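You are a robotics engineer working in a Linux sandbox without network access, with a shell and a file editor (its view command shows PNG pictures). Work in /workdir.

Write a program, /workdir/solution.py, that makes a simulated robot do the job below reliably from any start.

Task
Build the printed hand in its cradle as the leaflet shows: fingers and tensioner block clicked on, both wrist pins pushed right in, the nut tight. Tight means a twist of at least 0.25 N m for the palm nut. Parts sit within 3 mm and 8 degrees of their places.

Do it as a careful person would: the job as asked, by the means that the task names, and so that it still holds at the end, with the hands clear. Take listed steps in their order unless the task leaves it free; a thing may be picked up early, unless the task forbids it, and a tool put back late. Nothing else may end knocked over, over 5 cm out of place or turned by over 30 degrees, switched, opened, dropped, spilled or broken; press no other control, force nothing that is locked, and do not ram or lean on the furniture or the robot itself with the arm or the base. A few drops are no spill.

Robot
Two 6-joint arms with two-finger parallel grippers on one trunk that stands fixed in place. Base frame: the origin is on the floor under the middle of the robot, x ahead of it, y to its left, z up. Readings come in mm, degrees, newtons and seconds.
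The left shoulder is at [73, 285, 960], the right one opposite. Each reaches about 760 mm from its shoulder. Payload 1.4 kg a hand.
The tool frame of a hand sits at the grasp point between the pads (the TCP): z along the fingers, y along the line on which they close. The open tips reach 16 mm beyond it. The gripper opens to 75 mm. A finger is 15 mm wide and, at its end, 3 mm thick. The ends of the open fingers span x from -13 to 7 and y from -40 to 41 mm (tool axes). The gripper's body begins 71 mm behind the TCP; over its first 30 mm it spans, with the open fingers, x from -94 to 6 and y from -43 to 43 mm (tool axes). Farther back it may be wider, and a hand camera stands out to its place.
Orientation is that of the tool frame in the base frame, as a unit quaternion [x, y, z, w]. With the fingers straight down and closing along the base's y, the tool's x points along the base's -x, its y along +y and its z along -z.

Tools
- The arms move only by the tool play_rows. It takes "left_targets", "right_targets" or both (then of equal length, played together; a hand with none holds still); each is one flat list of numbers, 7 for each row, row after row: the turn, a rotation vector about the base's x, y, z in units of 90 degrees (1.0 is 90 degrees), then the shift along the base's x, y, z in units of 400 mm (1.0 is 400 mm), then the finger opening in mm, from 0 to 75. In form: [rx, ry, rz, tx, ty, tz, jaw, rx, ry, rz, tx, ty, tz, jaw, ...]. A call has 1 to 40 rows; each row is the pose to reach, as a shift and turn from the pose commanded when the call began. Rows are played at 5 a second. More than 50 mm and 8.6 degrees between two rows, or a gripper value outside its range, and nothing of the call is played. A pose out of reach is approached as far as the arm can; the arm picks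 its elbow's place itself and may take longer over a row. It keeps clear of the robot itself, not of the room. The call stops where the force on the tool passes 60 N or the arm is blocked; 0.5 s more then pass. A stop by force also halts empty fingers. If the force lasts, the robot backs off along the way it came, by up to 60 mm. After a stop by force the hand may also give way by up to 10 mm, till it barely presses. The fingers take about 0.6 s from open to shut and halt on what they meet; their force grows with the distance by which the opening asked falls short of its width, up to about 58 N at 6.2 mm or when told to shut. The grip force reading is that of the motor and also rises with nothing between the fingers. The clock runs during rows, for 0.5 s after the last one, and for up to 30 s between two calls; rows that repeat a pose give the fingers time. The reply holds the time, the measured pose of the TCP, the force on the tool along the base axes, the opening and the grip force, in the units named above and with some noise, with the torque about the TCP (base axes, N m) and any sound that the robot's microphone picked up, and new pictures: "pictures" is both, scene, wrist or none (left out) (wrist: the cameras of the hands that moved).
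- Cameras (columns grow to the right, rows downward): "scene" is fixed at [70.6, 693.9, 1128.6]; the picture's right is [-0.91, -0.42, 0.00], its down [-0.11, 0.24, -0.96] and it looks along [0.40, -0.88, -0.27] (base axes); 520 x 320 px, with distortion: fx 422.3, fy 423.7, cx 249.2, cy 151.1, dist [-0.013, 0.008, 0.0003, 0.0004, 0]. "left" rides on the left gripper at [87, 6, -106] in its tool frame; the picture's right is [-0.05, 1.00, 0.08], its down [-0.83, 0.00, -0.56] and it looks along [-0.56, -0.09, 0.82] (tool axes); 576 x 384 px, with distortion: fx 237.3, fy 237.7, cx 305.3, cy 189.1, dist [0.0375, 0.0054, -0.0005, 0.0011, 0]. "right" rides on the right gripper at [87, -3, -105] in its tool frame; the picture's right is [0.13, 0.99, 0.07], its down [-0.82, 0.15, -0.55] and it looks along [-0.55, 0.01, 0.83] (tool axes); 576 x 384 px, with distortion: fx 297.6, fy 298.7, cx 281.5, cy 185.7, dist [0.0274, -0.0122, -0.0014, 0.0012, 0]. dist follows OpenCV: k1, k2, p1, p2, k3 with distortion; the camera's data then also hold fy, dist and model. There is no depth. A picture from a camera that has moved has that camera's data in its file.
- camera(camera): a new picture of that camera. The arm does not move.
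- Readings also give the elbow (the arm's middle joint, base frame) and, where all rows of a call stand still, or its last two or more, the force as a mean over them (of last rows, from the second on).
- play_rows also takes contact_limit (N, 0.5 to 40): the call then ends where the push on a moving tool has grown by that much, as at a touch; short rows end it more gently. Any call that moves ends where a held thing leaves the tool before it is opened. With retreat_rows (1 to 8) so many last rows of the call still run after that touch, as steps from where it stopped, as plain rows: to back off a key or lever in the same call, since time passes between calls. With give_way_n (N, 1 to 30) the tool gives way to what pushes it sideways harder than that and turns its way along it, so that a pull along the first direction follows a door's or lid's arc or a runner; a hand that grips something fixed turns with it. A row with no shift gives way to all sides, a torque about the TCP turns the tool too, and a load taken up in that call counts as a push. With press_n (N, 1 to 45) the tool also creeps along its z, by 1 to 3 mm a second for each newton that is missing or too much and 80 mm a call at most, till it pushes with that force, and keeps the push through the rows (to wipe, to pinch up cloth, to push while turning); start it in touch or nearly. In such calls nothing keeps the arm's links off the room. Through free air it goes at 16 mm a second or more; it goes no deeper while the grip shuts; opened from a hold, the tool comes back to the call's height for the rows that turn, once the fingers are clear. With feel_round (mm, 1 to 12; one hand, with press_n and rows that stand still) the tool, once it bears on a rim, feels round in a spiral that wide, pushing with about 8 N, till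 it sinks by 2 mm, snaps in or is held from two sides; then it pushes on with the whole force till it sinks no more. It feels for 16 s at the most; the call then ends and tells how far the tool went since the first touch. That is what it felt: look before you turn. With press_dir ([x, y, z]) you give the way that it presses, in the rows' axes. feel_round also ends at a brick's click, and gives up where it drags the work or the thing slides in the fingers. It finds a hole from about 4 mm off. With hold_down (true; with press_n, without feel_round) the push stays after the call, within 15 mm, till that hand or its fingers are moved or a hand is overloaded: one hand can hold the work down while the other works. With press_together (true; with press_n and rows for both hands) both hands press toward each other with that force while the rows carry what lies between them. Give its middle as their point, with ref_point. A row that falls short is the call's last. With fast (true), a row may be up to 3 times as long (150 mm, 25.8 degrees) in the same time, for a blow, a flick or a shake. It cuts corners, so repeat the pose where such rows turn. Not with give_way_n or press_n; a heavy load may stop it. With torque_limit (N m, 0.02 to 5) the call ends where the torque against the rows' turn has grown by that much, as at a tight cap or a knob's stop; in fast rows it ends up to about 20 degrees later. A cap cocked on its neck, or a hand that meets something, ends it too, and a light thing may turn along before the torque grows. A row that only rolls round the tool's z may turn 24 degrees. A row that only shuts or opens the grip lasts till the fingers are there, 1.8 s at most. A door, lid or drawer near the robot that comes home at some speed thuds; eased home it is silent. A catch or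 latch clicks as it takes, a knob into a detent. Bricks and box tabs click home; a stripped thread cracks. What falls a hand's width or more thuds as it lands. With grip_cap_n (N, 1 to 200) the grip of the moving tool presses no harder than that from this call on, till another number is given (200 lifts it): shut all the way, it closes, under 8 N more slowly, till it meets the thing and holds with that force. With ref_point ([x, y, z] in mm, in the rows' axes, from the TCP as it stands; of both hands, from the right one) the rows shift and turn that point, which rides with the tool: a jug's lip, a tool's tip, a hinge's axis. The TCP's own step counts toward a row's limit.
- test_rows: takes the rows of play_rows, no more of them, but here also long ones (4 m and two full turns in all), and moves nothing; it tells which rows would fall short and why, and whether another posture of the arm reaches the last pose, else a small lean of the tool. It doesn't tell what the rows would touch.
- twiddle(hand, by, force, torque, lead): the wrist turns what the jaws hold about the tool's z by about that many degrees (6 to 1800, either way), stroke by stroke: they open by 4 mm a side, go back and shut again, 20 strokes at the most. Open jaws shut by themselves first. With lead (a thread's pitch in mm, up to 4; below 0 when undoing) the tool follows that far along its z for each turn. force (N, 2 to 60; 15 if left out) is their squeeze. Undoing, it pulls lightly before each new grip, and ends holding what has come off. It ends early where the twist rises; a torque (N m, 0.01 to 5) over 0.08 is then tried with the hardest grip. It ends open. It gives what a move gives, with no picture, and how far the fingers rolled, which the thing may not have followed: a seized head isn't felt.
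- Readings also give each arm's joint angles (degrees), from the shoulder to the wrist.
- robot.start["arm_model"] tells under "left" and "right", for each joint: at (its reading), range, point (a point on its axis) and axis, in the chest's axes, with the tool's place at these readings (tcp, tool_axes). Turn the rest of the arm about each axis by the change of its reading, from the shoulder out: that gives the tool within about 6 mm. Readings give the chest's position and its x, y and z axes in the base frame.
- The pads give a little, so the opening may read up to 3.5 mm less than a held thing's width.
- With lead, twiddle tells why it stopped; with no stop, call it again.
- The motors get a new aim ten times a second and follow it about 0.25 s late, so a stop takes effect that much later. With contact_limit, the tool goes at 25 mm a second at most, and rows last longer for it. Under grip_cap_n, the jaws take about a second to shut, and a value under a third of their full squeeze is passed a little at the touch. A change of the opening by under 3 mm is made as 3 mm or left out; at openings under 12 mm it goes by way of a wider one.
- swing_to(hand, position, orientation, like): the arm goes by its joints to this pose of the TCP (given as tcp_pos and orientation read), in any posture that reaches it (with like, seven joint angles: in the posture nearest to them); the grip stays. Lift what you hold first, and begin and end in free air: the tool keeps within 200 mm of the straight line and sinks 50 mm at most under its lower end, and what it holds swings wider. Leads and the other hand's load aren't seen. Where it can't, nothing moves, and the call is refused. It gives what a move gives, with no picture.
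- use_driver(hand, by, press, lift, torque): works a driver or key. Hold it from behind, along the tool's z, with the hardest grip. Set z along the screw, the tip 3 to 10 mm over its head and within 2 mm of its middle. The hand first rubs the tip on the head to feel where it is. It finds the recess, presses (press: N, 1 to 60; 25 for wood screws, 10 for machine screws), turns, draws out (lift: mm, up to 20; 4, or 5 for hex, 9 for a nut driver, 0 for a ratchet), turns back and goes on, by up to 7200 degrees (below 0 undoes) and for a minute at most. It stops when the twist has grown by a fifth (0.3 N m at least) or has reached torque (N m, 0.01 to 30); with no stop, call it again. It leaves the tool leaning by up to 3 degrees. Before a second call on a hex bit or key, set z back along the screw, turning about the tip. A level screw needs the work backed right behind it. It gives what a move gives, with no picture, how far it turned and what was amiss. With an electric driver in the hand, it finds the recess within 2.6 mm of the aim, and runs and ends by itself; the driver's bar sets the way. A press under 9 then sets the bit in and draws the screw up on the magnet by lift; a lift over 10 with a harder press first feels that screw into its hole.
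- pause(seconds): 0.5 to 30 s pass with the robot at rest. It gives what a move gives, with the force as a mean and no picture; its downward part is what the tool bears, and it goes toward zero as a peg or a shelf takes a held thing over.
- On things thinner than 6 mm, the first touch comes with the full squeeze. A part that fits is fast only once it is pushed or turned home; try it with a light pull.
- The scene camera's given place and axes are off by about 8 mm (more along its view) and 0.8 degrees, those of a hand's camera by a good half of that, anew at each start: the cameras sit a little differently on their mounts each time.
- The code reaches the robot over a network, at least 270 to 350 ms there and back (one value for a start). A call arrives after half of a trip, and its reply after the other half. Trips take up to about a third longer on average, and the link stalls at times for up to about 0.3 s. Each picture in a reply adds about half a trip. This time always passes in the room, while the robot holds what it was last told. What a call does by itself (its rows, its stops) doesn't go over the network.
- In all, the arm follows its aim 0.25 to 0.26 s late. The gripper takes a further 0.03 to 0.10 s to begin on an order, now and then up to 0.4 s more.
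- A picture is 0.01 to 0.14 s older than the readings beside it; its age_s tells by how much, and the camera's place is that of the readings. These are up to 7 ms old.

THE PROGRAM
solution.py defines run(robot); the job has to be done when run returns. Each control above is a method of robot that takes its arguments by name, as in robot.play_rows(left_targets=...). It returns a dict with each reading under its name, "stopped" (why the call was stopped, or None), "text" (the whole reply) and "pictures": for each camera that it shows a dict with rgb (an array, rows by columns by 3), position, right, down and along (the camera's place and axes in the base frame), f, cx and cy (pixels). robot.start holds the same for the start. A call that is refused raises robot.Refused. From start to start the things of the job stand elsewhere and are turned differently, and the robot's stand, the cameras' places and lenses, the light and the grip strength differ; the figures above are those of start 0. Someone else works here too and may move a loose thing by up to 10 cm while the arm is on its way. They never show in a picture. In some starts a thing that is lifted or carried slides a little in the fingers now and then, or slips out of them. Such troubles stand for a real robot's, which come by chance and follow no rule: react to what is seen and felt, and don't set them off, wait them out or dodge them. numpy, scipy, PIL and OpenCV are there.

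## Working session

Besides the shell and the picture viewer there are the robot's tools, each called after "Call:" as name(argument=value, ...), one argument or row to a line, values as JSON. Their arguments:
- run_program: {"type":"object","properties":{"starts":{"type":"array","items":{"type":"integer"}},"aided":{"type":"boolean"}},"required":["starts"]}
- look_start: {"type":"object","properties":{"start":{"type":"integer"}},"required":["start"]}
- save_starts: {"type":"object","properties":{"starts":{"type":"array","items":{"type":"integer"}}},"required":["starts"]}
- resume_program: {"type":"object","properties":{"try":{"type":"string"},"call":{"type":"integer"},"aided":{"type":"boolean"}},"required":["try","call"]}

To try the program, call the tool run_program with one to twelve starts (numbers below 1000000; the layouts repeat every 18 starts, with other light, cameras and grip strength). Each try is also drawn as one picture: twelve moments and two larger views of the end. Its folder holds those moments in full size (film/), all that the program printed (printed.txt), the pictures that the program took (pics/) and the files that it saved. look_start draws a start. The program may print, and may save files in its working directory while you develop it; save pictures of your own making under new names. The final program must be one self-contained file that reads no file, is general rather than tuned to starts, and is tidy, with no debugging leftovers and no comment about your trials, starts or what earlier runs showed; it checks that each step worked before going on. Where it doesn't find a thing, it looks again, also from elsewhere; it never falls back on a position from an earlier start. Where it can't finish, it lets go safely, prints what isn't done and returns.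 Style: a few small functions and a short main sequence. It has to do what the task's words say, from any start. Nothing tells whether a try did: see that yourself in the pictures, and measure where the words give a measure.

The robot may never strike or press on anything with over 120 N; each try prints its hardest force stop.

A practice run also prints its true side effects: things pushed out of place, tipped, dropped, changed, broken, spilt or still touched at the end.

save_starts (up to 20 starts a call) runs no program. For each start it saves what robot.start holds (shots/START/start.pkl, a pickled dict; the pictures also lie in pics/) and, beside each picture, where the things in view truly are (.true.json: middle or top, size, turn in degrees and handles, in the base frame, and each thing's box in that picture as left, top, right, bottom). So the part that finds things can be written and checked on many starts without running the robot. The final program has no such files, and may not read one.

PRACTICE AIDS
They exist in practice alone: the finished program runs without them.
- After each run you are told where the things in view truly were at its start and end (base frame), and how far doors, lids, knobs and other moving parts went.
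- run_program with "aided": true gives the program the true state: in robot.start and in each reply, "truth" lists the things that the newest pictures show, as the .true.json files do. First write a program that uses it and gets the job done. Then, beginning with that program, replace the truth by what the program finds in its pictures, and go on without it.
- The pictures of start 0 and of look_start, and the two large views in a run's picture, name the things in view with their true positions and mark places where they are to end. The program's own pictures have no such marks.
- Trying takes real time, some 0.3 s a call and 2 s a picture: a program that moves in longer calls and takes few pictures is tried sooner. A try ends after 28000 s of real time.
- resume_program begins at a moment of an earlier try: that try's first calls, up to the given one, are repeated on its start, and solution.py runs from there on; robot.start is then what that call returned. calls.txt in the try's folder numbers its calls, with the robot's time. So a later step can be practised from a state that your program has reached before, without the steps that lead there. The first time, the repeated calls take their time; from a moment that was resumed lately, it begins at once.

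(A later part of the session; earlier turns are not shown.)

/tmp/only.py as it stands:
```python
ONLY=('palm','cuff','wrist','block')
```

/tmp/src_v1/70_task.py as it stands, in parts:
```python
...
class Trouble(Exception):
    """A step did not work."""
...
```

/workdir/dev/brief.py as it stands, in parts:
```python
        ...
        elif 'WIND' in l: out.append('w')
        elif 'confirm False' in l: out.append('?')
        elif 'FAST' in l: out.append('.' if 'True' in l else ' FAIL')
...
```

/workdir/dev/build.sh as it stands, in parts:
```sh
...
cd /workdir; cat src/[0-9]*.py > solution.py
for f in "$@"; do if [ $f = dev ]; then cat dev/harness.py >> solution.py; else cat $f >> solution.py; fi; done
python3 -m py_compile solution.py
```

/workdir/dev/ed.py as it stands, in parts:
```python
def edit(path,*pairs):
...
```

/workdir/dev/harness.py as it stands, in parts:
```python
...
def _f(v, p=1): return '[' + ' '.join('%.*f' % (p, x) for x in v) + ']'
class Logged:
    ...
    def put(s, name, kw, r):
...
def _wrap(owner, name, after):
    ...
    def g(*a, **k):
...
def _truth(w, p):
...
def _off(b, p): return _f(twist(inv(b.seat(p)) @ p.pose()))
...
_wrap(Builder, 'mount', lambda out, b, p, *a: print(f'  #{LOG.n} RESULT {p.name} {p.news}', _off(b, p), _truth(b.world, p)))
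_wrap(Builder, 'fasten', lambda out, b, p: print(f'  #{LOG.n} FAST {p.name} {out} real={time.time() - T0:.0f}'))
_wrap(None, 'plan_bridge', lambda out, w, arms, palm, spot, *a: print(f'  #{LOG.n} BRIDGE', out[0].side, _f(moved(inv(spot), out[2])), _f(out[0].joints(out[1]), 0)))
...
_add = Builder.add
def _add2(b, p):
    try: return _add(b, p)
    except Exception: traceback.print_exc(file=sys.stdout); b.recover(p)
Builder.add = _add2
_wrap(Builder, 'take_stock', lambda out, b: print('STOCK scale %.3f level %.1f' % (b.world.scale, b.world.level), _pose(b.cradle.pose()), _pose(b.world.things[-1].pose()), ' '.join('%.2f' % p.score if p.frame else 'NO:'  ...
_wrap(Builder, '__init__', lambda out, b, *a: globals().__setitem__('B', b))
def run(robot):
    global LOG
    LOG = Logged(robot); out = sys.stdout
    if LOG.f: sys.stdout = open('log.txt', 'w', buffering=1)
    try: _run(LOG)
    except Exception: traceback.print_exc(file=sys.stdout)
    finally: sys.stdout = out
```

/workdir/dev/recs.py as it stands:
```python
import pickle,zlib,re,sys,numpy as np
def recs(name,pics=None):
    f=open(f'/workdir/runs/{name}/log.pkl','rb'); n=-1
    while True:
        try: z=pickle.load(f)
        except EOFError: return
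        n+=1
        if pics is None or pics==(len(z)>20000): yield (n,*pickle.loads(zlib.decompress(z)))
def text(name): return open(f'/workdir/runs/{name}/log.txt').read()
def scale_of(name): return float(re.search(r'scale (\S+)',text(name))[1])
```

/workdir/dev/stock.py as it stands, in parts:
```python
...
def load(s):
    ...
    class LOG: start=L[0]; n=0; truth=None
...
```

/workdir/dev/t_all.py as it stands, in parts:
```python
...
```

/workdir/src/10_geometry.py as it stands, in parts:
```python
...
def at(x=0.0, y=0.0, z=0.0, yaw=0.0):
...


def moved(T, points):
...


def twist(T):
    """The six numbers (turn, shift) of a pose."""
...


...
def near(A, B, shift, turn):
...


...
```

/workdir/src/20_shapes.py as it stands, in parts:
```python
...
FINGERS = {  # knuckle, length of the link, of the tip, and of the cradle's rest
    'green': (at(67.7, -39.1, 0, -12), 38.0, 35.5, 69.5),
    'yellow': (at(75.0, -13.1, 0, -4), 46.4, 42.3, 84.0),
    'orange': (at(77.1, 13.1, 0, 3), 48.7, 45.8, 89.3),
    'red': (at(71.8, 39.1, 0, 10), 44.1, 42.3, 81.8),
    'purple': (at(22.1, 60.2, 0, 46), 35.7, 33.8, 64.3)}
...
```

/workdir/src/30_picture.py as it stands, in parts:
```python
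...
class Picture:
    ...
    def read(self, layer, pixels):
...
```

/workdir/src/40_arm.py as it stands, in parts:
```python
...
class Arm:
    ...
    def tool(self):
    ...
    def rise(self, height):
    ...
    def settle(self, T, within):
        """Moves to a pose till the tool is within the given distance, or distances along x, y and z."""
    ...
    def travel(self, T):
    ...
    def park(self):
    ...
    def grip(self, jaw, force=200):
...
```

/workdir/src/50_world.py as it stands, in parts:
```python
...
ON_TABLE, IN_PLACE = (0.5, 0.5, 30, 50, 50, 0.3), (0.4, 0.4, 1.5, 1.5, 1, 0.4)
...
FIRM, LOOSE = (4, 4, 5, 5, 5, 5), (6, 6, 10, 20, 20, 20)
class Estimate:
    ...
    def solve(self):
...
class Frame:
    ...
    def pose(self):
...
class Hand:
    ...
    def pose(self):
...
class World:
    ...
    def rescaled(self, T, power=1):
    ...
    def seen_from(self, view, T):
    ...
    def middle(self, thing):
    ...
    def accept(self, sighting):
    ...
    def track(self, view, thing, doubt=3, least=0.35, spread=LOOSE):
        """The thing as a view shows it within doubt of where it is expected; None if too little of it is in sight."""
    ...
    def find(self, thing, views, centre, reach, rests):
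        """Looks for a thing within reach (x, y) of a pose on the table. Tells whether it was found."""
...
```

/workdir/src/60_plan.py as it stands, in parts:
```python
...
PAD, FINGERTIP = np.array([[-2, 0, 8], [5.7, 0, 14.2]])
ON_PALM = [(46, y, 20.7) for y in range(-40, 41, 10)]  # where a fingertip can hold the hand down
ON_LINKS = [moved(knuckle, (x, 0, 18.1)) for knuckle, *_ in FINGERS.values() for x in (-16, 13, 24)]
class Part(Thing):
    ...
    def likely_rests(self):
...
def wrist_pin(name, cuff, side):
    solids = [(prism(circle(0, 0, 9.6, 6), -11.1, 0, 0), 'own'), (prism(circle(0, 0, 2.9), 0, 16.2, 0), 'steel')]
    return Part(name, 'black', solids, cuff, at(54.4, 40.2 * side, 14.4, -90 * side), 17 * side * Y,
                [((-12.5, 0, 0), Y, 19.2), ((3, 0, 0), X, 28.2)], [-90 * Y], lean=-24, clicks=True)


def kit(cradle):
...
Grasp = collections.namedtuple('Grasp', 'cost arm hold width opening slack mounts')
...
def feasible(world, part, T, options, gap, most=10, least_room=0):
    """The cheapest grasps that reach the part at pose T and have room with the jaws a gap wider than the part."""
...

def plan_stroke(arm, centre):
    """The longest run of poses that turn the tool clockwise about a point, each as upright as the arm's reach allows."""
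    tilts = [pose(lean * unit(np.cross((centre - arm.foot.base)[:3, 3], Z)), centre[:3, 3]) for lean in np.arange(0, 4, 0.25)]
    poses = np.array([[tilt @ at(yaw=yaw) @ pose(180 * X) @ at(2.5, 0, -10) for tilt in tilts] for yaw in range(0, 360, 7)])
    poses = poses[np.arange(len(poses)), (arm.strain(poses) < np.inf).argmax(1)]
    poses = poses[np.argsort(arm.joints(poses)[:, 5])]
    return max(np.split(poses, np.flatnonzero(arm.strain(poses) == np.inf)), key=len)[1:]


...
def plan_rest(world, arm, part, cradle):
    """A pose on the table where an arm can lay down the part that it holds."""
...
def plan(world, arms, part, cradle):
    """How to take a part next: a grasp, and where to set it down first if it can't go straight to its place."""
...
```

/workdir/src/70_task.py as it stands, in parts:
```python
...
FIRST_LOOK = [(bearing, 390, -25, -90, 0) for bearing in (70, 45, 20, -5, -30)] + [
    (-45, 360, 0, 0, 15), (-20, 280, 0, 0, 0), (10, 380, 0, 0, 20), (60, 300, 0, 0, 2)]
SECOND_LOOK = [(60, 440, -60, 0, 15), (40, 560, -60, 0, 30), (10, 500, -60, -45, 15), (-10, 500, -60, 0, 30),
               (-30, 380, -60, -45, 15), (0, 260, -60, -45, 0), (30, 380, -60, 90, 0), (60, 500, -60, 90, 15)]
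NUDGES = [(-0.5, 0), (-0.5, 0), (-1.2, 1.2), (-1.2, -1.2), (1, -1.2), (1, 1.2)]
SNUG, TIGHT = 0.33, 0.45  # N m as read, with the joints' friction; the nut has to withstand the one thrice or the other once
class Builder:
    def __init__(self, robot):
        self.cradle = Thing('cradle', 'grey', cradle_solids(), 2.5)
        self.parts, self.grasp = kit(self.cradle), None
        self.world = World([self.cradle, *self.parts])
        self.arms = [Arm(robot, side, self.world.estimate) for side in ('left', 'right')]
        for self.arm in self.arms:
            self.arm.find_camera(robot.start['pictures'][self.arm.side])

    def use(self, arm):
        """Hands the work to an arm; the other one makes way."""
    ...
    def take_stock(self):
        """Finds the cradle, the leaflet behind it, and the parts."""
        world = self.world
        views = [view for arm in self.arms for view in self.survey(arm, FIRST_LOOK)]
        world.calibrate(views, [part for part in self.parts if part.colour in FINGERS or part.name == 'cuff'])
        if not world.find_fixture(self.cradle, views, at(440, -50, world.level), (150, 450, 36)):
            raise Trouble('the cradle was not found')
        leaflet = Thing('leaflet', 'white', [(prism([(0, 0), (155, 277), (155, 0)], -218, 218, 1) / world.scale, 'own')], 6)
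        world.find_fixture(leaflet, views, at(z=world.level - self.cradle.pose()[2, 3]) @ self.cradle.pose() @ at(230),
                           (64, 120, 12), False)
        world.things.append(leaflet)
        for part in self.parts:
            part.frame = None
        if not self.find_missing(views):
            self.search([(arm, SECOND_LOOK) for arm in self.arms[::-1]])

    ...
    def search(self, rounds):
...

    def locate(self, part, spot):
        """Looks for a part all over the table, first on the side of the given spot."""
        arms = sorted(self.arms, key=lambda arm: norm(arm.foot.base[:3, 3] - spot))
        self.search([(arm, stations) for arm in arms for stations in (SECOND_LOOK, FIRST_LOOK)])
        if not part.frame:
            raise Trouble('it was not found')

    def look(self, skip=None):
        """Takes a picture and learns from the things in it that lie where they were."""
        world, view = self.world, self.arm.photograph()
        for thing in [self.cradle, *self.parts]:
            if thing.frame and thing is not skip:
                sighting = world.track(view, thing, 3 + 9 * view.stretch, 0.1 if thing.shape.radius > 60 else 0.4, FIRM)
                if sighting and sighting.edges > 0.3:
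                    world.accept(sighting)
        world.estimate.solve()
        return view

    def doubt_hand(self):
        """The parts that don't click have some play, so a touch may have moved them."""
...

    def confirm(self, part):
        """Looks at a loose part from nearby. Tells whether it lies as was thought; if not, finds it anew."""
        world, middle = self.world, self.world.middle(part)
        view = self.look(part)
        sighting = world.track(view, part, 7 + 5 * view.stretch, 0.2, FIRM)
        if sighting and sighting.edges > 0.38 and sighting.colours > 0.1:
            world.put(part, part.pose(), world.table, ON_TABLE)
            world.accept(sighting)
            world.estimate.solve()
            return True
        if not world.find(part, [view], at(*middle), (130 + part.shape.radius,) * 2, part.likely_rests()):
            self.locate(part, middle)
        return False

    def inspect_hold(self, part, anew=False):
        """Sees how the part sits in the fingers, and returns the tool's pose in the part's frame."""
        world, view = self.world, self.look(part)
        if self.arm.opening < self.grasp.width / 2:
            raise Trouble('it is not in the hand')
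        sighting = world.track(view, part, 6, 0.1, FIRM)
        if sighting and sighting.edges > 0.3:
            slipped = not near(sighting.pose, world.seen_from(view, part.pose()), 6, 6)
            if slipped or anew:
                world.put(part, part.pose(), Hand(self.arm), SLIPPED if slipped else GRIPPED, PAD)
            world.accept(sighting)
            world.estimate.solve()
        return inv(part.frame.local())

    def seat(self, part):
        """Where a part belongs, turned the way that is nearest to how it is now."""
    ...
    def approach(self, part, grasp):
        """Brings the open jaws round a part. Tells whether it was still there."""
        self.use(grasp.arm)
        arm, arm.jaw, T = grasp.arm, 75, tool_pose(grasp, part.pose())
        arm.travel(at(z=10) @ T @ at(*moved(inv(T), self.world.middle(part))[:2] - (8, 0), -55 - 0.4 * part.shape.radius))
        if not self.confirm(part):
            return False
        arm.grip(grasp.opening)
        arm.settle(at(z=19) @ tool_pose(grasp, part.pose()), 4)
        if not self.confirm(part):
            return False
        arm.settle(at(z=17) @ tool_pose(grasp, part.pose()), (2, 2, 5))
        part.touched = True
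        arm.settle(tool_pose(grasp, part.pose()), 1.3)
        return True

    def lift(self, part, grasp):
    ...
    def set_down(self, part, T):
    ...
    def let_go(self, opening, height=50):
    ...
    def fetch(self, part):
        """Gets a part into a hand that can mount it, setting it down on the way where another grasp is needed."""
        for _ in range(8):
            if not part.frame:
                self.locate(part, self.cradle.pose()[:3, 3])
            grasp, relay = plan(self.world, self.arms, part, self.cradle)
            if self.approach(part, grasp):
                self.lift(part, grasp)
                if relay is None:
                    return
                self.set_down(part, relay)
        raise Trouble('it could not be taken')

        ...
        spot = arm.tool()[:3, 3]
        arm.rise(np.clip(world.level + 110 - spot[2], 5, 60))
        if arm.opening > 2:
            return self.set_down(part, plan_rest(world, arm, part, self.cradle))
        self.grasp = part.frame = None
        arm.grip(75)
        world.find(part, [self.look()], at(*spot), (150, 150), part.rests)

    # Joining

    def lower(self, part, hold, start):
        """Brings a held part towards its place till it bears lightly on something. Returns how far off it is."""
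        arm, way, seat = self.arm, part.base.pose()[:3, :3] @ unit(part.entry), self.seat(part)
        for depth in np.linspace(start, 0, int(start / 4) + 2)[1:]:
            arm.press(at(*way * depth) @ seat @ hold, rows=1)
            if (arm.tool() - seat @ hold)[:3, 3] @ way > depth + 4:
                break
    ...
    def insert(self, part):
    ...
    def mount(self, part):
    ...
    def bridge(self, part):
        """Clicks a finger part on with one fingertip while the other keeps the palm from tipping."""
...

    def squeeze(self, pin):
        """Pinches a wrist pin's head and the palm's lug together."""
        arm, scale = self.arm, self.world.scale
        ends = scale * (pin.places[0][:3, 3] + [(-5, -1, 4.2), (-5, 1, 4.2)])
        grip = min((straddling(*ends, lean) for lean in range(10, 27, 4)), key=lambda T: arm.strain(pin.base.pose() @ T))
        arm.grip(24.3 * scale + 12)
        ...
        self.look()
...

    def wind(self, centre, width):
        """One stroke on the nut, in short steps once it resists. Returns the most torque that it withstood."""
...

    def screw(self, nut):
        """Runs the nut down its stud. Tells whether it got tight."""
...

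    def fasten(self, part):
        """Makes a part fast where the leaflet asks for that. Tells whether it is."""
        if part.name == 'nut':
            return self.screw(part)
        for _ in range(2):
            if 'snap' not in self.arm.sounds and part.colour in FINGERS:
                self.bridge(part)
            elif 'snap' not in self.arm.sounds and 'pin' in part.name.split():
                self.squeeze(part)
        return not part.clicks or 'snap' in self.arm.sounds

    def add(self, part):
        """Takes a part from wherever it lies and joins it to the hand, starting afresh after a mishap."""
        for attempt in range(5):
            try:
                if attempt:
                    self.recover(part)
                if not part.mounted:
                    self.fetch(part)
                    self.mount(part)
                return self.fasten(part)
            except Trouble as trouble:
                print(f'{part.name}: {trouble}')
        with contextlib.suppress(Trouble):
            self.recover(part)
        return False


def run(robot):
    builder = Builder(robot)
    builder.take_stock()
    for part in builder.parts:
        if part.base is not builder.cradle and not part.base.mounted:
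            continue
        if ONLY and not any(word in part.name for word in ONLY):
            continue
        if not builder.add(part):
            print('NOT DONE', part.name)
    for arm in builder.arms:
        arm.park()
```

```bash
cd /workdir && python3 - <<'EOF'
import sys; sys.path.insert(0,'dev')
from ed import edit
edit('src/60_plan.py',
("[-90 * Y], lean=-24, clicks=True)","[-90 * Y], lean=-24)"),
("def plan_stroke(",'''def plan_tap(world, arms, pin, T):
    """The way to stand with both fingers behind the head of a pin at pose T."""
    options = [Grasp(((lean - 6) / 10) ** 2, arm, at(-36, 0, 8, yaw) @ pose((0, 180 - lean, 0)) @ at(z=-4), 0, 0, (0, 0, 0), False)
               for arm, yaw, lean in itertools.product(arms, (90, -90), range(-18, 37, 6))]
    return feasible(world, pin, T, options, 14, least_room=-np.inf)[0]


def plan_stroke('''))
edit('src/70_task.py',
("NUDGES = [(-0.5, 0), (-0.5, 0), (-1.2, 1.2), (-1.2, -1.2), (1, -1.2), (1, 1.2)]","NUDGES = [(-0.5, 0, 0), (-0.5, 0, 0), (-1.2, 1.4, -0.8), (-1.2, -1.4, -0.8), (1, -1.4, 0.8), (1, 1.4, 0.8)]"),
(("    def locate(","    def look("),'''    def locate(self, part, spot):
        """Looks for a part round a spot in the latest picture, and failing that all over the table."""
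        if not self.world.find(part, [self.arm.view], at(*spot), (130 + part.shape.radius,) * 2, part.likely_rests()):
            arms = sorted(self.arms, key=lambda arm: norm(arm.foot.base[:3, 3] - spot))
            self.search([(arm, stations) for arm in arms for stations in (SECOND_LOOK, FIRST_LOOK)])
        if not part.frame:
            raise Trouble('it was not found')

'''),
("3 + 9 * view.stretch","4 + 8 * view.stretch"),
(("    def confirm(","    def inspect_hold("),'''    def confirm(self, part):
        """Looks at a loose part from nearby. Tells whether it is seen to lie as was thought."""
        world, view = self.world, self.look(part)
        sighting = world.track(view, part, 7 + 5 * view.stretch, 0.2, FIRM)
        if not sighting or sighting.edges < 0.38 or sighting.colours < 0.1:
            return False
        world.put(part, part.pose(), world.table, ON_TABLE)
        world.accept(sighting)
        world.estimate.solve()
        return True

'''),
('''grasp):
        """Brings the open jaws round a part. Tells whether it was still there."""''','''grasp, sure):
        """Brings the open jaws round a part. Unless sure of its place, gives up if it is not seen there."""'''),
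("""        if not self.confirm(part):
            return False
        arm.grip(grasp.opening)""","""        if not (self.confirm(part) or sure):
            return False
        arm.grip(grasp.opening)"""),
("""        if not self.confirm(part):
            return False
        arm.settle(at(z=17)""","""        if not (self.confirm(part) or sure):
            return False
        arm.settle(at(z=17)"""),
(("        for _ in range(8):\n            if not part.frame","    # Joining"),'''        world, sure = self.world, False
        if not part.frame:
            self.locate(part, world.middle(self.cradle))
        for _ in range(8):
            (grasp, relay), spot = plan(world, self.arms, part, self.cradle), world.middle(part)
            if not self.approach(part, grasp, sure):
                self.locate(part, spot)
                sure = norm(world.middle(part) - spot) < 5
                continue
            self.lift(part, grasp)
            if relay is None:
                return
            self.set_down(part, relay)
            sure = False
        raise Trouble('it could not be taken')

    def recover(self, part):
        """After a mishap: lifts the hand clear, lays down what it still holds, and looks for the part afresh."""
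        arm, world = self.arm, self.world
        if not self.grasp:
            arm.grip(arm.opening + 8)
        arm.rise(np.clip(world.level + 110 - arm.tool()[2, 3], 5, 60))
        if self.grasp and arm.opening > 2:
            self.set_down(part, plan_rest(world, arm, part, self.cradle))
        self.grasp = None
        arm.grip(75)
        if part.frame and not part.mounted:
            self.look(part)
            self.locate(part, world.middle(part))

'''),
(("    def squeeze(","    def wind("),'''    def tap(self, pin):
        """Pushes a wrist pin right in with the back of an opening finger. Tells whether it is then seen there."""
        world, place = self.world, self.world.rescaled(pin.places[0])
        stance = plan_tap(world, self.arms, pin, self.seat(pin.base) @ place)
        self.use(stance.arm)
        arm, arm.jaw = stance.arm, stance.opening
        arm.travel(at(z=45) @ self.seat(pin.base) @ place @ stance.hold)
        self.doubt_hand()
        self.look()
        arm.settle(self.seat(pin.base) @ place @ stance.hold, 2)
        self.look()
        _, gap, depth = moved(inv(arm.tool()) @ self.seat(pin.base) @ place, world.scale * HEAD_RIM)
        arm.grip(2 * (abs(gap) - np.interp(depth, (-12.4, 14.2), (7.45, 2.7))))
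        self.let_go(stance.opening, 30)
        self.doubt_hand()
        sighting = world.track(self.look(), pin, 8, 0.2, FIRM)
        return sighting and sighting.edges > 0.2 and near(sighting.pose, world.seen_from(arm.view, self.seat(pin)), 3.5, 12)

    def drive_home(self, *pins):
        """The cuff has play between the pins, so that whatever shifts it pushes one of them out again."""
        for pin in pins:
            if not any(self.tap(pin) for _ in range(2)):
                print(f'the {pin.name} is not seen to be right in')

'''),
(("    def fasten(","def run("),'''    def fasten(self, part):
        """Makes a part fast where the leaflet asks for that."""
        if part.name == 'nut' and not self.screw(part):
            raise Trouble('it did not get tight')
        for _ in range(2):
            if part.colour in FINGERS and 'snap' not in self.arm.sounds:
                self.bridge(part)
        if part.clicks and 'snap' not in self.arm.sounds:
            part.mounted = False
            raise Trouble('it did not click')

    def add(self, part):
        """Takes a part from wherever it lies and joins it to the hand, starting afresh after a mishap."""
        for attempt in range(5):
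            try:
                if attempt:
                    self.recover(part)
                if not part.mounted:
                    self.fetch(part)
                    self.mount(part)
                self.fasten(part)
                return self.pending.remove(part)
            except Trouble as trouble:
                print(f'{part.name}: {trouble}')
        raise Trouble(f'the {part.name} could not be put on')

    def withdraw(self):
        """Lays down what is still held and takes both hands away from the work."""
        with contextlib.suppress(Trouble):
            if self.grasp:
                self.recover(self.pending[0])
        for arm in self.arms:
            with contextlib.suppress(Trouble):
                arm.park()


'''),
("self.parts, self.grasp = kit(self.cradle), None\n","self.parts = kit(self.cradle)\n        self.pending, self.grasp = list(self.parts), None\n"))
s=open('src/70_task.py').read()
s=s[:s.index('def run(')]+'''def run(robot):
    builder = Builder(robot)
    *hand, first_pin, second_pin, block = builder.parts
    try:
        builder.take_stock()
        for part in (*hand, first_pin, second_pin):
            builder.add(part)
        builder.drive_home(first_pin, second_pin)
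        builder.add(block)
        builder.drive_home(first_pin, second_pin)
    except Trouble as trouble:
        print(f'Stopped: {trouble}. Not done:', ', '.join(part.name for part in builder.pending) or 'the last push on the pins')
    builder.withdraw()
'''
open('src/70_task.py','w').write(s)
edit('src/60_plan.py',("ON_PALM = ","HEAD_RIM = np.array([-11.4, 0, 8.3])  # where a finger meets a wrist pin from behind\nON_PALM = "))
edit('dev/harness.py',
(("def _add2(","Builder.add = _add2"),'''def _add2(b, p):
    if p.base is not b.cradle and not p.base.mounted or ONLY and not any(word in p.name for word in ONLY): return
    try: return _add(b, p)
    except Trouble: print('NOT DONE', p.name)
    except Exception: traceback.print_exc(file=sys.stdout)
    if b.grasp: b.recover(p)
_dh = Builder.drive_home
Builder.drive_home = lambda b, *pins: _dh(b, *[p for p in pins if p.mounted])
def _tap(out, b, p):
    w = b.world; v = p.seen and twist(inv(w.seen_from(b.arm.view, b.seat(p))) @ p.seen.pose)
    print(f'  #{LOG.n} TAP {p.name} {bool(out)} {p.news}', _f(v) if p.seen else '', 'cuff', _off(b, p.base), 'palm', _off(b, p.base.base), _truth(w, p))
_wrap(Builder, 'tap', _tap)
'''),("FAST {p.name} {out}","FAST {p.name} True"))
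edit('dev/brief.py',("        elif 'confirm False'","        elif 'TAP' in l: out.append('t' if 'True' in l else 'T!')\n        elif 'NOT DONE' in l: out.append(' FAIL')\n        elif 'confirm False'"))
EOF
dev/build.sh dev; cat dev/stock.py | head -30; python3 - <<'EOF'
import sys; sys.path.insert(0,'/workdir/dev')
from recs import *
for r in ('019_start18','020_start20','020_start31'): print([(n,x.get('heard')) for n,nm,k,x in recs(r,True) if x.get('heard') or 'heard' in x['text']])
EOF
```

```text
# offline: rebuild a Builder from data/stock{S}.p (no pictures)
import sys,pickle,json
exec(compile(open('solution.py').read(),'solution.py','exec'))
def load(s):
    global LOG
    L=pickle.load(open(f'runs/007_start{s}/log.pkl','rb'))
    class LOG: start=L[0]; n=0; truth=None
    b=Builder(LOG); w=b.world; D=pickle.load(open(f'data/stock{s}.p','rb'))
    w.estimate.x[:]=D['x'][:len(w.estimate.x)]
    w.things.append(Thing('leaflet','white',[(prism([(0,0),(155,277),(155,0)],-218,218,1)/w.scale,'own')],6))
    for t,T in zip(w.things,D['poses']):
        if T is not None: w.put(t,T,w.table,ON_TABLE)
    return b,w
def why(b,p,only=True):
  w=b.world
  for T in (b.cradle.pose()@w.rescaled(p.places[0]),p.pose()):
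    for g in grasps(w,b.arms,p,T):
      if g.mounts or not only:
        P=tool_pose(g,T)
        if g.arm.strain(P)<1e9: print(g.arm.side,round(g.cost,1),g.arm.joints(P).round(),g.arm.strain(P).round(1),round(clearance(w,g.arm,P,g.width+4,p,T),1),round(clearance(w,g.arm,P,g.width+12,p,T),1),twist(g.hold)[3:],g.hold[:3,0].round(2))
    print()
def built(b,n):
    w=b.world
    for p in b.parts[:n]: w.put(p,b.cradle.pose()@w.rescaled(p.places[0]),b.cradle.frame,IN_PLACE)
def blockers(b,p,n=6,gap=8,slacks=None):
    w=b.world; T=p.pose(); out=[]
    slacks=slacks or [(r,0,y) for r in (-24,-12,0,12,24) for y in (-20,0,20)]
    for g in grasps(w,b.arms,p,T,slacks):
        P=tool_pose(g,T); st=g.arm.strain(P)
        if st<1e9: out.append((clearance(w,g.arm,P,g.width+gap,p,T),st,g,P))
[]
[]
[]
```

```bash
cd /workdir && python3 - <<'EOF'
import sys; sys.path.insert(0,'dev')
from ed import edit
edit('src/60_plan.py',("@ at(z=-4), 0, 0","@ at(3, 0, -4), 0, 0"))
edit('src/70_task.py',("if part.frame and not part.mounted:\n            self.look(part)","if part.frame and part.frame.parent is not part.base:\n            self.look(part)"),
("""        world, sure = self.world, False
        if not part.frame:
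            self.locate(part, world.middle(self.cradle))
""","""        world = self.world
        if not part.frame:
            self.locate(part, world.middle(self.cradle))
        sure = part.frame.parent is part.base
"""))
EOF
dev/build.sh dev; cat > /tmp/t7.py <<'EOF'
exec(open('dev/stock.py').read())
for s in (18,19,20,21,22,23,24,25,26,29,30,32):
    b,w=load(s)
    for p in b.parts: w.put(p,p.base.pose()@w.rescaled(p.places[0]),p.base,IN_PLACE)
    print(s,[(g.arm.side[0],round(float(g.cost),1),round(float(np.degrees(np.arcsin(-g.hold[2,0]))))) for p in b.parts[-3:-1] for g in [plan_tap(w,b.arms,p,p.pose())]],end='; ')
EOF
python3 /tmp/t7.py; echo; python3 dev/t_all.py 2>&1 | grep -v "PLAN\|BRIDGE" | cut -c1-200 | tail -14
```

```text
18 [('r', 0.0, 6), ('r', 0.0, 6)]; 19 [('r', 0.0, 6), ('r', 0.0, 6)]; 20 [('r', 0.0, 6), ('r', 0.0, 6)]; 21 [('r', 0.0, 6), ('r', 0.0, 6)]; 22 [('r', 0.0, 6), ('r', 0.0, 6)]; 23 [('r', 0.0, 6), ('r', 0.0, 6)]; 24 [('r', 0.0, 6), ('r', 0.0, 6)]; 25 [('l', 0.0, 6), ('l', 0.0, 6)]; 26 [('r', 0.0, 6), ('r', 0.0, 6)]; 29 [('l', 0.1, 6), ('l', 0.0, 6)]; 30 [('r', 0.0, 6), ('r', 0.0, 6)]; 32 [('l', 0.0, 6), ('l', 0.0, 6)]; 
```

```bash
cd /workdir && cat dev/t_all.py | head -20; time python3 dev/t_all.py 18 19 20 21 22 23 24 25 26 29 30 32 2>&1 | grep -v "PLAN\|BRIDGE" | cut -c1-200 | tail -14
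```

```text
exec(open('dev/stock.py').read())
import io; OUT=sys.stdout; sys.stdout=io.StringIO()
for s in map(int,sys.argv[1:]):
    b,w=load(s); out=[]
    for p in b.parts:
        seq=''
        try:
            for k in range(4):
                if not p.frame: seq='?'; g=mountings(w,b.arms,p)[0]; break
                g,relay=plan(w,b.arms,p,b.cradle); seq+='%s%.0f'%(g.arm.side[0],g.cost)
                if relay is None: break
                w.put(p,relay,w.table,ON_TABLE)
        except Trouble as t: seq+='FAIL'
        w.put(p,p.base.pose()@w.rescaled(p.places[0]),p.base,IN_PLACE)
        if p.colour in FINGERS:
            spot=p.pose()@w.rescaled(at(p.shape.middle[0],0,18)); arm,T,a=plan_bridge(w,b.arms,b.parts[0],spot,ON_PALM+ON_LINKS*(p.base is not b.parts[0]))
            seq+='/%s%.0f,%.0f'%(arm.side[0].upper(),arm.strain(T),np.degrees(np.arccos(-T[2,2])))
        if p.name=='nut': seq+='/%d'%(7*len(plan_stroke(g.arm,p.pose()@at(z=7))))
        out.append(seq)
    print(s,*out,flush=True,file=OUT)
18 r3 r8r2/R0,9 r2/R0,9 r0r2/R0,9 r4/R0,9 r0r2/R0,9 r8/R1,9 r5/R2,15 r10/R3,15 l0r3/R1,9 r21r2/R0,9 r3 r5 r16r2/245 l11r5 r8 r4 r2
19 l3r4 ?/R0,9 r2r2/R0,9 r8/R0,9 r2/R0,9 r11/R0,9 r2/R0,9 r5r2/R0,9 l2r2/R0,9 r0r2/R0,9 r2/R0,9 r5r3 r5 r1/238 r9 r17 r23r3 r4
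20 r7 r6r2/R0,9 r3/R0,9 r2/R0,9 l0r2/R0,9 r3/R0,9 r0r2/R0,9 l0r2/R0,9 r2/R0,9 r2/R0,9 r11/R0,9 r4 r5 r1/238 r6 r3 r3 r2
21 r6 r4/R0,9 r2/R0,9 r2/R0,9 r3/R0,9 r2/R0,9 r2/R0,9 r2/R0,9 r0r2/R0,9 r2/R0,9 r9r2/R0,9 r19r3 r5 r1/245 l12r6 r3 r9 ?
22 r2 r4r2/R0,9 r2/R0,9 r0r2/R0,9 r2/R0,9 r0r2/R0,9 r2/R0,9 r1r2/R0,9 r3/R0,9 r3/R0,9 r2/R0,9 r14 r5 r1/238 r11 r3 r10r2 r3
23 r5 r0r1/R0,9 r1/R0,9 r2/R0,9 r6/R0,9 r14r1/R0,9 l0r1/R0,9 r0r1/R0,9 r1/R0,9 r2/R0,9 r15r1/R0,9 r3 r5 r1/238 l16r5 l0r2 r3 r2
24 l3r4 r4/R0,21 r10r4/R0,21 ?/R1,21 r6r4/R0,21 r0r2/R0,15 r10r4/R1,21 r5/R1,27 r6/R0,33 r0r5/R1,27 ?/R0,15 ? r7 l0r1/238 l31r7 r10r2 r6r3 r2
25 l10 l4/L0,9 l9l3/L0,9 l3/L0,9 l3/L0,9 l16/L0,9 l9l3/L0,15 r12l3/L0,21 r0l3/L0,21 l7l3/L0,15 l0l3/L0,9 l3 l5 r0l1/238 l13l6 l4 l6l2 l4
26 r4r2 r14/R0,9 r4/R0,9 r13r2/R0,9 r0r2/R0,9 r0r2/R0,9 r0r2/R0,9 r4/R0,9 l6r2/R0,9 l0r2/R0,9 r3r2/R0,9 r3 r5 r1/245 r10r5 r2 r3r2 r2
29 l3 l5/L0,27 r0l5/L0,33 r0l5/L0,27 l0l4/L1,21 r0l3/L0,15 l8/L1,33 r0l12/L1,39 r0l11/L1,33 r6l7/L0,39 l31l3/L0,15 r0l2 l10 l2/238 l14l5 r9l7 r59l2 l10
30 l3r8r4 r3/R0,21 r0r4/R0,21 r4/R1,27 r0r4/R0,33 r3/R0,15 r5/R1,27 r0r6/R0,33 r0r8/R1,39 r8/L3,39 r4/L1,21 r2r2 l53r5 l6r3/238 l3r9 l1r2 l0r12 r6
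32 ? r0l1/L0,9 r0l1/L0,9 r0l1/L0,9 r9l1/L0,9 l1/L0,9 r1l2/L0,15 l2/L0,15 l0l2/L0,15 l2/L0,9 l6l1/L0,9 ? l5 l1/238 l5 l5 l2 l9
real	1m25.114s
user	1m24.863s
sys	0m0.384s
```

Call:
run_program(
  starts=[38,39,45,47,48,51],
  aided=true,
)

```text
start 38: the program ran to its end; ended at 2864 s after 1708 calls; force stops 2, the hardest at 63 N; side effects: none; picture: runs/021_start38/film.png
truly, at the start (base frame, mm): printed palm middle [276.0, -181.0, 764.0], turned 53.0 degrees; tendon bar middle [360.0, -467.0, 754.0], turned 103.0 degrees; palm cover middle [352.0, 9.0, 752.0], turned -101.0 degrees; forearm cuff middle [461.0, -93.0, 771.0], turned 14.0 degrees; wrist pin middle [439.0, -226.0, 755.0], turned -110.0 degrees; wrist pin middle [318.0, -537.0, 755.0], turned 60.0 degrees; thumb link middle [240.0, 29.0, 756.0], turned -161.0 degrees; thumb tip middle [197.0, -332.0, 756.0], turned -137.0 degrees; finger link middle [386.0, 136.0, 756.0], turned 36.0 degrees; finger tip middle [191.0, -545.0, 756.0], turned 128.0 degrees; finger link middle [248.0, -474.0, 756.0], turned -65.0 degrees; finger tip middle [370.0, -559.0, 756.0], turned 174.0 degrees; finger link middle [436.0, -482.0, 756.0], turned -3.0 degrees; finger tip middle [519.0, 59.0, 756.0], turned 50.0 degrees; finger link middle [412.0, -720.0, 756.0], turned 127.0 degrees; finger tip middle [257.0, -583.0, 756.0], turned 23.0 degrees
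truly, at the end (base frame, mm): printed palm middle [366.0, -342.0, 783.0], turned -94.0 degrees; palm cover middle [356.0, -352.0, 789.0], turned -93.0 degrees; forearm cuff middle [281.0, -347.0, 790.0], turned -94.0 degrees; wrist pin middle [319.0, -386.0, 778.0], turned -32.0 degrees; thumb link middle [379.0, -287.0, 774.0], turned -94.0 degrees; thumb tip middle [197.0, -332.0, 756.0], turned -137.0 degrees; finger link middle [428.0, -317.0, 774.0], turned -94.0 degrees; finger tip middle [462.0, -314.0, 774.0], turned -95.0 degrees; finger link middle [432.0, -344.0, 774.0], turned -95.0 degrees; finger tip middle [471.0, -345.0, 774.0], turned -94.0 degrees; finger link middle [428.0, -370.0, 774.0], turned -94.0 degrees; finger tip middle [463.0, -375.0, 774.0], turned -95.0 degrees; finger link middle [416.0, -395.0, 774.0], turned -93.0 degrees; finger tip middle [444.0, -402.0, 774.0], turned -94.0 degrees; palm nut middle [344.0, -351.0, 799.0], turned -102.0 degrees; tensioner block middle [274.0, -347.0, 812.0], turned -95.0 degrees

start 39: the program ran to its end; ended at 3520 s after 2046 calls; force stops 3, the hardest at 61 N; side effects: none; picture: runs/021_start39/film.png
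truly, at the start (base frame, mm): printed palm middle [234.0, -111.0, 749.0], turned -73.0 degrees; tendon bar middle [183.0, -349.0, 739.0], turned 5.0 degrees; palm cover middle [486.0, -71.0, 737.0], turned 0.0 degrees; forearm cuff middle [633.0, 8.0, 756.0], turned -120.0 degrees; wrist pin middle [226.0, 6.0, 740.0], turned 144.0 degrees; wrist pin middle [253.0, -571.0, 740.0], turned 69.0 degrees; thumb link middle [311.0, -198.0, 741.0], turned -160.0 degrees; thumb tip middle [282.0, -850.0, 741.0], turned -128.0 degrees; finger link middle [477.0, -619.0, 741.0], turned -165.0 degrees; finger tip middle [401.0, -579.0, 741.0], turned -160.0 degrees; finger link middle [442.0, -117.0, 741.0], turned -128.0 degrees; finger tip middle [140.0, -631.0, 741.0], turned -23.0 degrees; finger link middle [418.0, 48.0, 741.0], turned -34.0 degrees; finger tip middle [175.0, -756.0, 741.0], turned -79.0 degrees; finger link middle [292.0, 128.0, 741.0], turned -77.0 degrees; finger tip middle [535.0, -262.0, 741.0], turned 23.0 degrees
truly, at the end (base frame, mm): printed palm middle [368.0, -343.0, 768.0], turned -94.0 degrees; palm cover middle [357.0, -352.0, 774.0], turned -95.0 degrees; forearm cuff middle [284.0, -348.0, 775.0], turned -92.0 degrees; wrist pin middle [323.0, -385.0, 763.0], turned 158.0 degrees; thumb link middle [380.0, -288.0, 759.0], turned -94.0 degrees; thumb tip middle [399.0, -270.0, 759.0], turned -93.0 degrees; finger link middle [429.0, -318.0, 759.0], turned -94.0 degrees; finger tip middle [464.0, -315.0, 759.0], turned -94.0 degrees; finger link middle [434.0, -344.0, 759.0], turned -95.0 degrees; finger tip middle [472.0, -346.0, 759.0], turned -95.0 degrees; finger link middle [430.0, -371.0, 759.0], turned -95.0 degrees;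 finger tip middle [175.0, -756.0, 741.0], turned -79.0 degrees; finger link middle [418.0, -396.0, 759.0], turned -94.0 degrees; finger tip middle [445.0, -403.0, 759.0], turned -94.0 degrees; palm nut middle [346.0, -352.0, 784.0], turned 105.0 degrees; tensioner block middle [277.0, -347.0, 797.0], turned 88.0 degrees

start 45: the program ran to its end; ended at 2096 s after 1274 calls; force stops 0; side effects: none; picture: runs/021_start45/film.png
truly, at the start (base frame, mm): printed palm middle [366.0, -105.0, 765.0], turned 5.0 degrees; tendon bar middle [563.0, -69.0, 755.0], turned 132.0 degrees; palm cover middle [456.0, -137.0, 753.0], turned -80.0 degrees; forearm cuff middle [667.0, 8.0, 772.0], turned 1.0 degrees; wrist pin middle [396.0, -693.0, 756.0], turned 30.0 degrees; wrist pin middle [598.0, -440.0, 756.0], turned -96.0 degrees; thumb link middle [642.0, -145.0, 756.0], turned -34.0 degrees; thumb tip middle [424.0, -535.0, 756.0], turned 96.0 degrees; finger link middle [548.0, 78.0, 756.0], turned -24.0 degrees; finger tip middle [301.0, -529.0, 756.0], turned 94.0 degrees; finger link middle [500.0, -602.0, 756.0], turned -173.0 degrees; finger tip middle [373.0, -460.0, 756.0], turned -11.0 degrees; finger link middle [510.0, -147.0, 756.0], turned 15.0 degrees; finger tip middle [410.0, 10.0, 756.0], turned -51.0 degrees; finger link middle [487.0, -746.0, 756.0], turned 175.0 degrees; finger tip middle [526.0, -506.0, 756.0], turned 79.0 degrees
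truly, at the end (base frame, mm): printed palm middle [493.0, -325.0, 784.0], turned -91.0 degrees; tendon bar middle [494.0, -334.0, 777.0], turned 83.0 degrees; palm cover middle [483.0, -334.0, 790.0], turned -91.0 degrees; forearm cuff middle [410.0, -333.0, 791.0], turned -91.0 degrees; wrist pin middle [400.0, -434.0, 756.0], turned 149.0 degrees; thumb tip middle [521.0, -250.0, 775.0], turned -91.0 degrees; finger link middle [553.0, -296.0, 775.0], turned -91.0 degrees; finger tip middle [588.0, -291.0, 775.0], turned -91.0 degrees; finger link middle [560.0, -322.0, 775.0], turned -91.0 degrees; finger tip middle [598.0, -321.0, 775.0], turned -92.0 degrees; finger link middle [556.0, -349.0, 775.0], turned -92.0 degrees; finger tip middle [592.0, -352.0, 775.0], turned -92.0 degrees; finger link middle [546.0, -374.0, 775.0], turned -91.0 degrees; finger tip middle [574.0, -380.0, 775.0], turned -91.0 degrees; palm nut middle [472.0, -334.0, 799.0], turned -106.0 degrees; tensioner block middle [402.0, -333.0, 813.0], turned 89.0 degrees

start 47: the program ran to its end; ended at 944 s after 582 calls; force stops 0; side effects: none; picture: runs/021_start47/film.png
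truly, at the start (base frame, mm): printed palm middle [455.0, 415.0, 753.0], turned -83.0 degrees; tendon bar middle [308.0, -347.0, 743.0], turned 175.0 degrees; palm cover middle [646.0, 356.0, 740.0], turned 1.0 degrees; forearm cuff middle [615.0, 526.0, 761.0], turned -130.0 degrees; wrist pin middle [587.0, 41.0, 744.0], turned 164.0 degrees; wrist pin middle [460.0, -7.0, 744.0], turned -176.0 degrees; thumb link middle [452.0, -184.0, 744.0], turned 127.0 degrees; thumb tip middle [692.0, 251.0, 744.0], turned 155.0 degrees; finger link middle [462.0, 300.0, 744.0], turned 54.0 degrees; finger tip middle [549.0, -33.0, 744.0], turned -177.0 degrees; finger link middle [318.0, -200.0, 744.0], turned 51.0 degrees; finger tip middle [530.0, -150.0, 744.0], turned -62.0 degrees; finger link middle [460.0, -257.0, 744.0], turned 50.0 degrees; finger tip middle [380.0, 40.0, 744.0], turned 25.0 degrees; finger link middle [516.0, 560.0, 744.0], turned -19.0 degrees; finger tip middle [549.0, 384.0, 744.0], turned -22.0 degrees
truly, at the end (base frame, mm): printed palm middle [526.0, 156.0, 773.0], turned -96.0 degrees; forearm cuff middle [615.0, 526.0, 761.0], turned -130.0 degrees; wrist pin middle [460.0, -7.0, 744.0], turned -176.0 degrees; thumb link middle [452.0, -184.0, 744.0], turned 127.0 degrees; finger link middle [462.0, 300.0, 744.0], turned 54.0 degrees; finger tip middle [549.0, -33.0, 744.0], turned -177.0 degrees; finger tip middle [530.0, -150.0, 744.0], turned -62.0 degrees; finger tip middle [380.0, 40.0, 744.0], turned 25.0 degrees

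start 48: the program ran to its end; ended at 1812 s after 1132 calls; force stops 0; side effects: hand nut is still touched; picture: runs/021_start48/film.png
truly, at the start (base frame, mm): printed palm middle [616.0, 276.0, 762.0], turned 114.0 degrees; tendon bar middle [269.0, 106.0, 750.0], turned -91.0 degrees; palm cover middle [659.0, 153.0, 748.0], turned 32.0 degrees; forearm cuff middle [473.0, 92.0, 769.0], turned 77.0 degrees; wrist pin middle [338.0, 149.0, 751.0], turned 139.0 degrees; wrist pin middle [485.0, 292.0, 751.0], turned -105.0 degrees; thumb link middle [337.0, -488.0, 752.0], turned 167.0 degrees; thumb tip middle [453.0, -242.0, 752.0], turned 168.0 degrees; finger link middle [428.0, -438.0, 752.0], turned 111.0 degrees; finger tip middle [279.0, -208.0, 752.0], turned -170.0 degrees; finger link middle [285.0, -7.0, 752.0], turned -5.0 degrees; finger tip middle [298.0, -285.0, 752.0], turned 139.0 degrees; finger link middle [535.0, -326.0, 752.0], turned 146.0 degrees; finger tip middle [404.0, -504.0, 752.0], turned 14.0 degrees; finger link middle [395.0, -406.0, 752.0], turned -64.0 degrees; finger tip middle [478.0, -413.0, 752.0], turned -143.0 degrees
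truly, at the end (base frame, mm): printed palm middle [503.0, 233.0, 873.0], turned 156.0 degrees; tendon bar middle [429.0, 215.0, 750.0], turned -39.0 degrees; palm cover middle [549.0, 310.0, 748.0], turned 53.0 degrees; forearm cuff middle [375.0, 151.0, 769.0], turned 141.0 degrees; wrist pin middle [320.0, 165.0, 751.0], turned 141.0 degrees; wrist pin middle [485.0, 292.0, 751.0], turned -105.0 degrees; thumb link middle [559.0, 221.0, 848.0], turned 156.0 degrees; thumb tip middle [574.0, 223.0, 824.0], turned 156.0 degrees; finger link middle [527.0, 258.0, 809.0], turned 156.0 degrees; finger tip middle [528.0, 273.0, 775.0], turned 155.0 degrees; finger link middle [502.0, 272.0, 812.0], turned 156.0 degrees; finger tip middle [498.0, 291.0, 776.0], turned 156.0 degrees; finger link middle [478.0, 282.0, 824.0], turned 156.0 degrees; finger tip middle [471.0, 301.0, 791.0], turned 156.0 degrees; finger link middle [455.0, 288.0, 843.0], turned 156.0 degrees; finger tip middle [446.0, 304.0, 818.0], turned 156.0 degrees

start 51: the program ran to its end; ended at 5013 s after 2428 calls; force stops 1, the hardest at 62 N; side effects: none; picture: runs/021_start51/film.png
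truly, at the start (base frame, mm): printed palm middle [298.0, -15.0, 754.0], turned -97.0 degrees; tendon bar middle [178.0, -252.0, 742.0], turned -121.0 degrees; palm cover middle [434.0, -4.0, 740.0], turned -112.0 degrees; forearm cuff middle [649.0, -1.0, 762.0], turned -116.0 degrees; wrist pin middle [311.0, 106.0, 743.0], turned -163.0 degrees; wrist pin middle [366.0, -520.0, 743.0], turned 146.0 degrees; thumb link middle [411.0, -544.0, 744.0], turned 82.0 degrees; thumb tip middle [345.0, -412.0, 744.0], turned -3.0 degrees; finger link middle [277.0, -518.0, 744.0], turned 46.0 degrees; finger tip middle [440.0, -461.0, 744.0], turned -38.0 degrees; finger link middle [346.0, -605.0, 744.0], turned 38.0 degrees; finger tip middle [251.0, -570.0, 744.0], turned -110.0 degrees; finger link middle [361.0, 176.0, 744.0], turned 123.0 degrees; finger tip middle [183.0, -187.0, 744.0], turned -128.0 degrees; finger link middle [201.0, -482.0, 744.0], turned 80.0 degrees; finger tip middle [530.0, -236.0, 744.0], turned -14.0 degrees
truly, at the end (base frame, mm): forearm cuff middle [288.0, -294.0, 783.0], turned -91.0 degrees; wrist pin middle [333.0, -339.0, 768.0], turned -42.0 degrees; finger tip middle [370.0, -81.0, 744.0], turned -26.0 degrees; tensioner block middle [280.0, -293.0, 808.0], turned -91.0 degrees
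```

```bash
cd /workdir; python3 dev/brief.py 021; grep -h STOCK runs/021*/log.txt; tail -4 runs/021_start47/log.txt | cut -c1-200
```

```text
38:  | 58 palmL. | 91 gl+Ls. | 150 ylsL. | 189 olsL. | 225 rl+LLLLLL < did not go in>+sL. | 450 plLLLLLL < did not go in>+Ls. | 595 gt+Ls. | 649 yt+Ls. | 712 otLBbBb < did not click>+LbBbBb < did not click>+LBbBb < did not click>+LbBbs. | 1066 rtLs. | 1104 pt <nd was held up>+ <nd was held up>+ <nd was held up>+ <nd was held up>+ <nd was held up> FAIL | 1150 tbL. | 1185 coverL. | 1224 nutLwwwwwwwwwwww. | 1459 cuff <he grip missed>+LLLLL. | 1560 fwpL. | 1590 swpL.tt | 1643 tbLs.T!tt
39: NO:yellow tip  | 77 palmL. | 108 glLBs. | 178 ylLs. | 217 olLs. | 254 rlLs. | 290 plLLs. | 343 gtLs. < was not found> < was not found> < was not found> < was not found> < was not found> FAIL | 775 ot+LbBbBb < did not click>+LBbB < did not click>+LBbBbs. | 1080 rtLs. | 1122 pt+LLs. | 1196 tb?+??+L. | 1332 coverL. | 1372 nutLwwwwwwwww. | 1547 cuff+LLLLLL < did not go in>+L. | 1726 fwpL. | 1764 swpL.tT!T! | 1822 tbLLLLLL < did not go in>+LLsL.T!T!T!T!
45:  | 57 palmL. | 89 gl+LbBs. | 170 yl?++Ls. | 227 olLs. | 263 rl+Ls. | 336 pl+LLLLbs(pop)s. | 469 gt+LLs. | 543 ytLs. | 573 otLs. | 610 rt+Ls. | 657 ptLs. | 692 tbL. | 726 coverL. | 764 nut+Lwwwwwwwwwww. | 1004 cuff+L. | 1064 fwpL. | 1099 swp+L.T!tT!T! | 1195 tbLs.T!T!T!T!
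47:  | 41 palmLL. | 83 glLs. | 114 yl+LbBbBb < did not click>+LbBbBb < did not click>+LbBbBb < did not click>+LbBbBb < did not click>+D <e measured one> FAIL
48:  | 42 palm+D <e measured one>++L. | 168 glLLbBs. | 240 yl+LLs. | 322 olLs. | 357 rl+Ls. | 412 plLs. | 455 gtLs. | 494 yt+LLLs. | 581 ot+LLs. | 673 rtLs. | 707 ptLs. | 747 tb+L. | 815 cover <he grip missed> <not be reached> <not be reached> <not be reached> <not be reached> FAIL | 909 nut+LLLLLL < did not go in> <nd was held up> <nd was held up> <nd was held up> <nd was held up> FAILb(thud)
51:  | 41 palmD <e measured one>+L. | 92 gl+LbBs. | 174 yl+L(pop)Bs. | 260 ol+Ls. | 314 rl+?+Ls. | 375 plLLLLLL < did not go in>+D(thud) <e measured one>++Ls. | 557 gtLLBbBb < did not click>+LbBbBb < did not click>+LbBbBb < did not click>+LbBbBb < did not click>+LBbBb < did not click> FAIL | 1034 yt?+?D <e measured one>++++++++ <d not be taken>++++++++ <d not be taken>++++++++ <d not be taken>++++++++ <d not be taken> FAIL | 1696 otLs. | 1735 rtLs. | 1782 pt+Ls. | 1831 tb+L. | 1890 coverLL. | 1932 nutLwwwwwwwwwww. | 2152 cuff+L. | 2212 fwp+L. | 2274 swp+L.tT!t | 2356 tbLs.T!T!t
STOCK scale 0.878 level 748.3 [343 -350 765 -3 0] [550 -401 748 -0 0] 0.51 0.38 0.33 0.41 0.35 0.37 0.35 0.41 0.41 0.51 0.42 0.54 0.72 0.62 0.60 0.41 0.41 0.47
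STOCK scale 0.876 level 733.5 [344 -352 750 -4 0] [555 -378 733 -3 0] 0.48 0.30 0.29 0.30 0.35 0.32 0.30 NO:yellow tip 0.39 0.32 0.33 0.45 0.70 0.41 0.58 0.39 0.33 0.49
STOCK scale 0.875 level 748.0 [471 -335 765 -1 0] [699 -359 748 3 0] 0.52 0.40 0.33 0.41 0.49 0.33 0.39 0.41 0.35 0.45 0.37 0.49 0.74 0.53 0.61 0.41 0.39 0.44
STOCK scale 0.933 level 737.2 [502 149 756 -6 0] [725 140 737 -1 0] 0.49 0.36 0.40 0.48 0.45 0.38 0.31 0.46 0.40 0.46 0.38 0.53 0.69 0.62 0.67 0.51 0.46 0.45
STOCK scale 0.943 level 746.0 [462 -113 765 6 0] [654 -177 746 7 0] 0.50 0.41 0.39 0.49 0.46 0.39 0.39 0.38 0.43 0.32 0.37 0.41 0.68 0.52 0.68 0.47 0.44 0.45
STOCK scale 0.998 level 736.2 [359 -293 756 -1 0] [599 -289 736 -5 0] 0.54 0.44 0.42 0.47 0.41 0.33 0.34 0.48 0.42 0.40 0.40 0.61 0.75 0.61 0.62 0.41 0.40 0.50
  #543 find yellow link 9v 0.19 NOT FOUND 
  #562 find yellow link 8v 0.19 NOT FOUND 
  #581 find yellow link 9v 0.19 NOT FOUND 
Stopped: it was not found. Not done: yellow link, orange link, red link, purple link, green tip, yellow tip, orange tip, red tip, purple tip, tendon bar, cover, nut, cuff, first wrist pin, second wris
```

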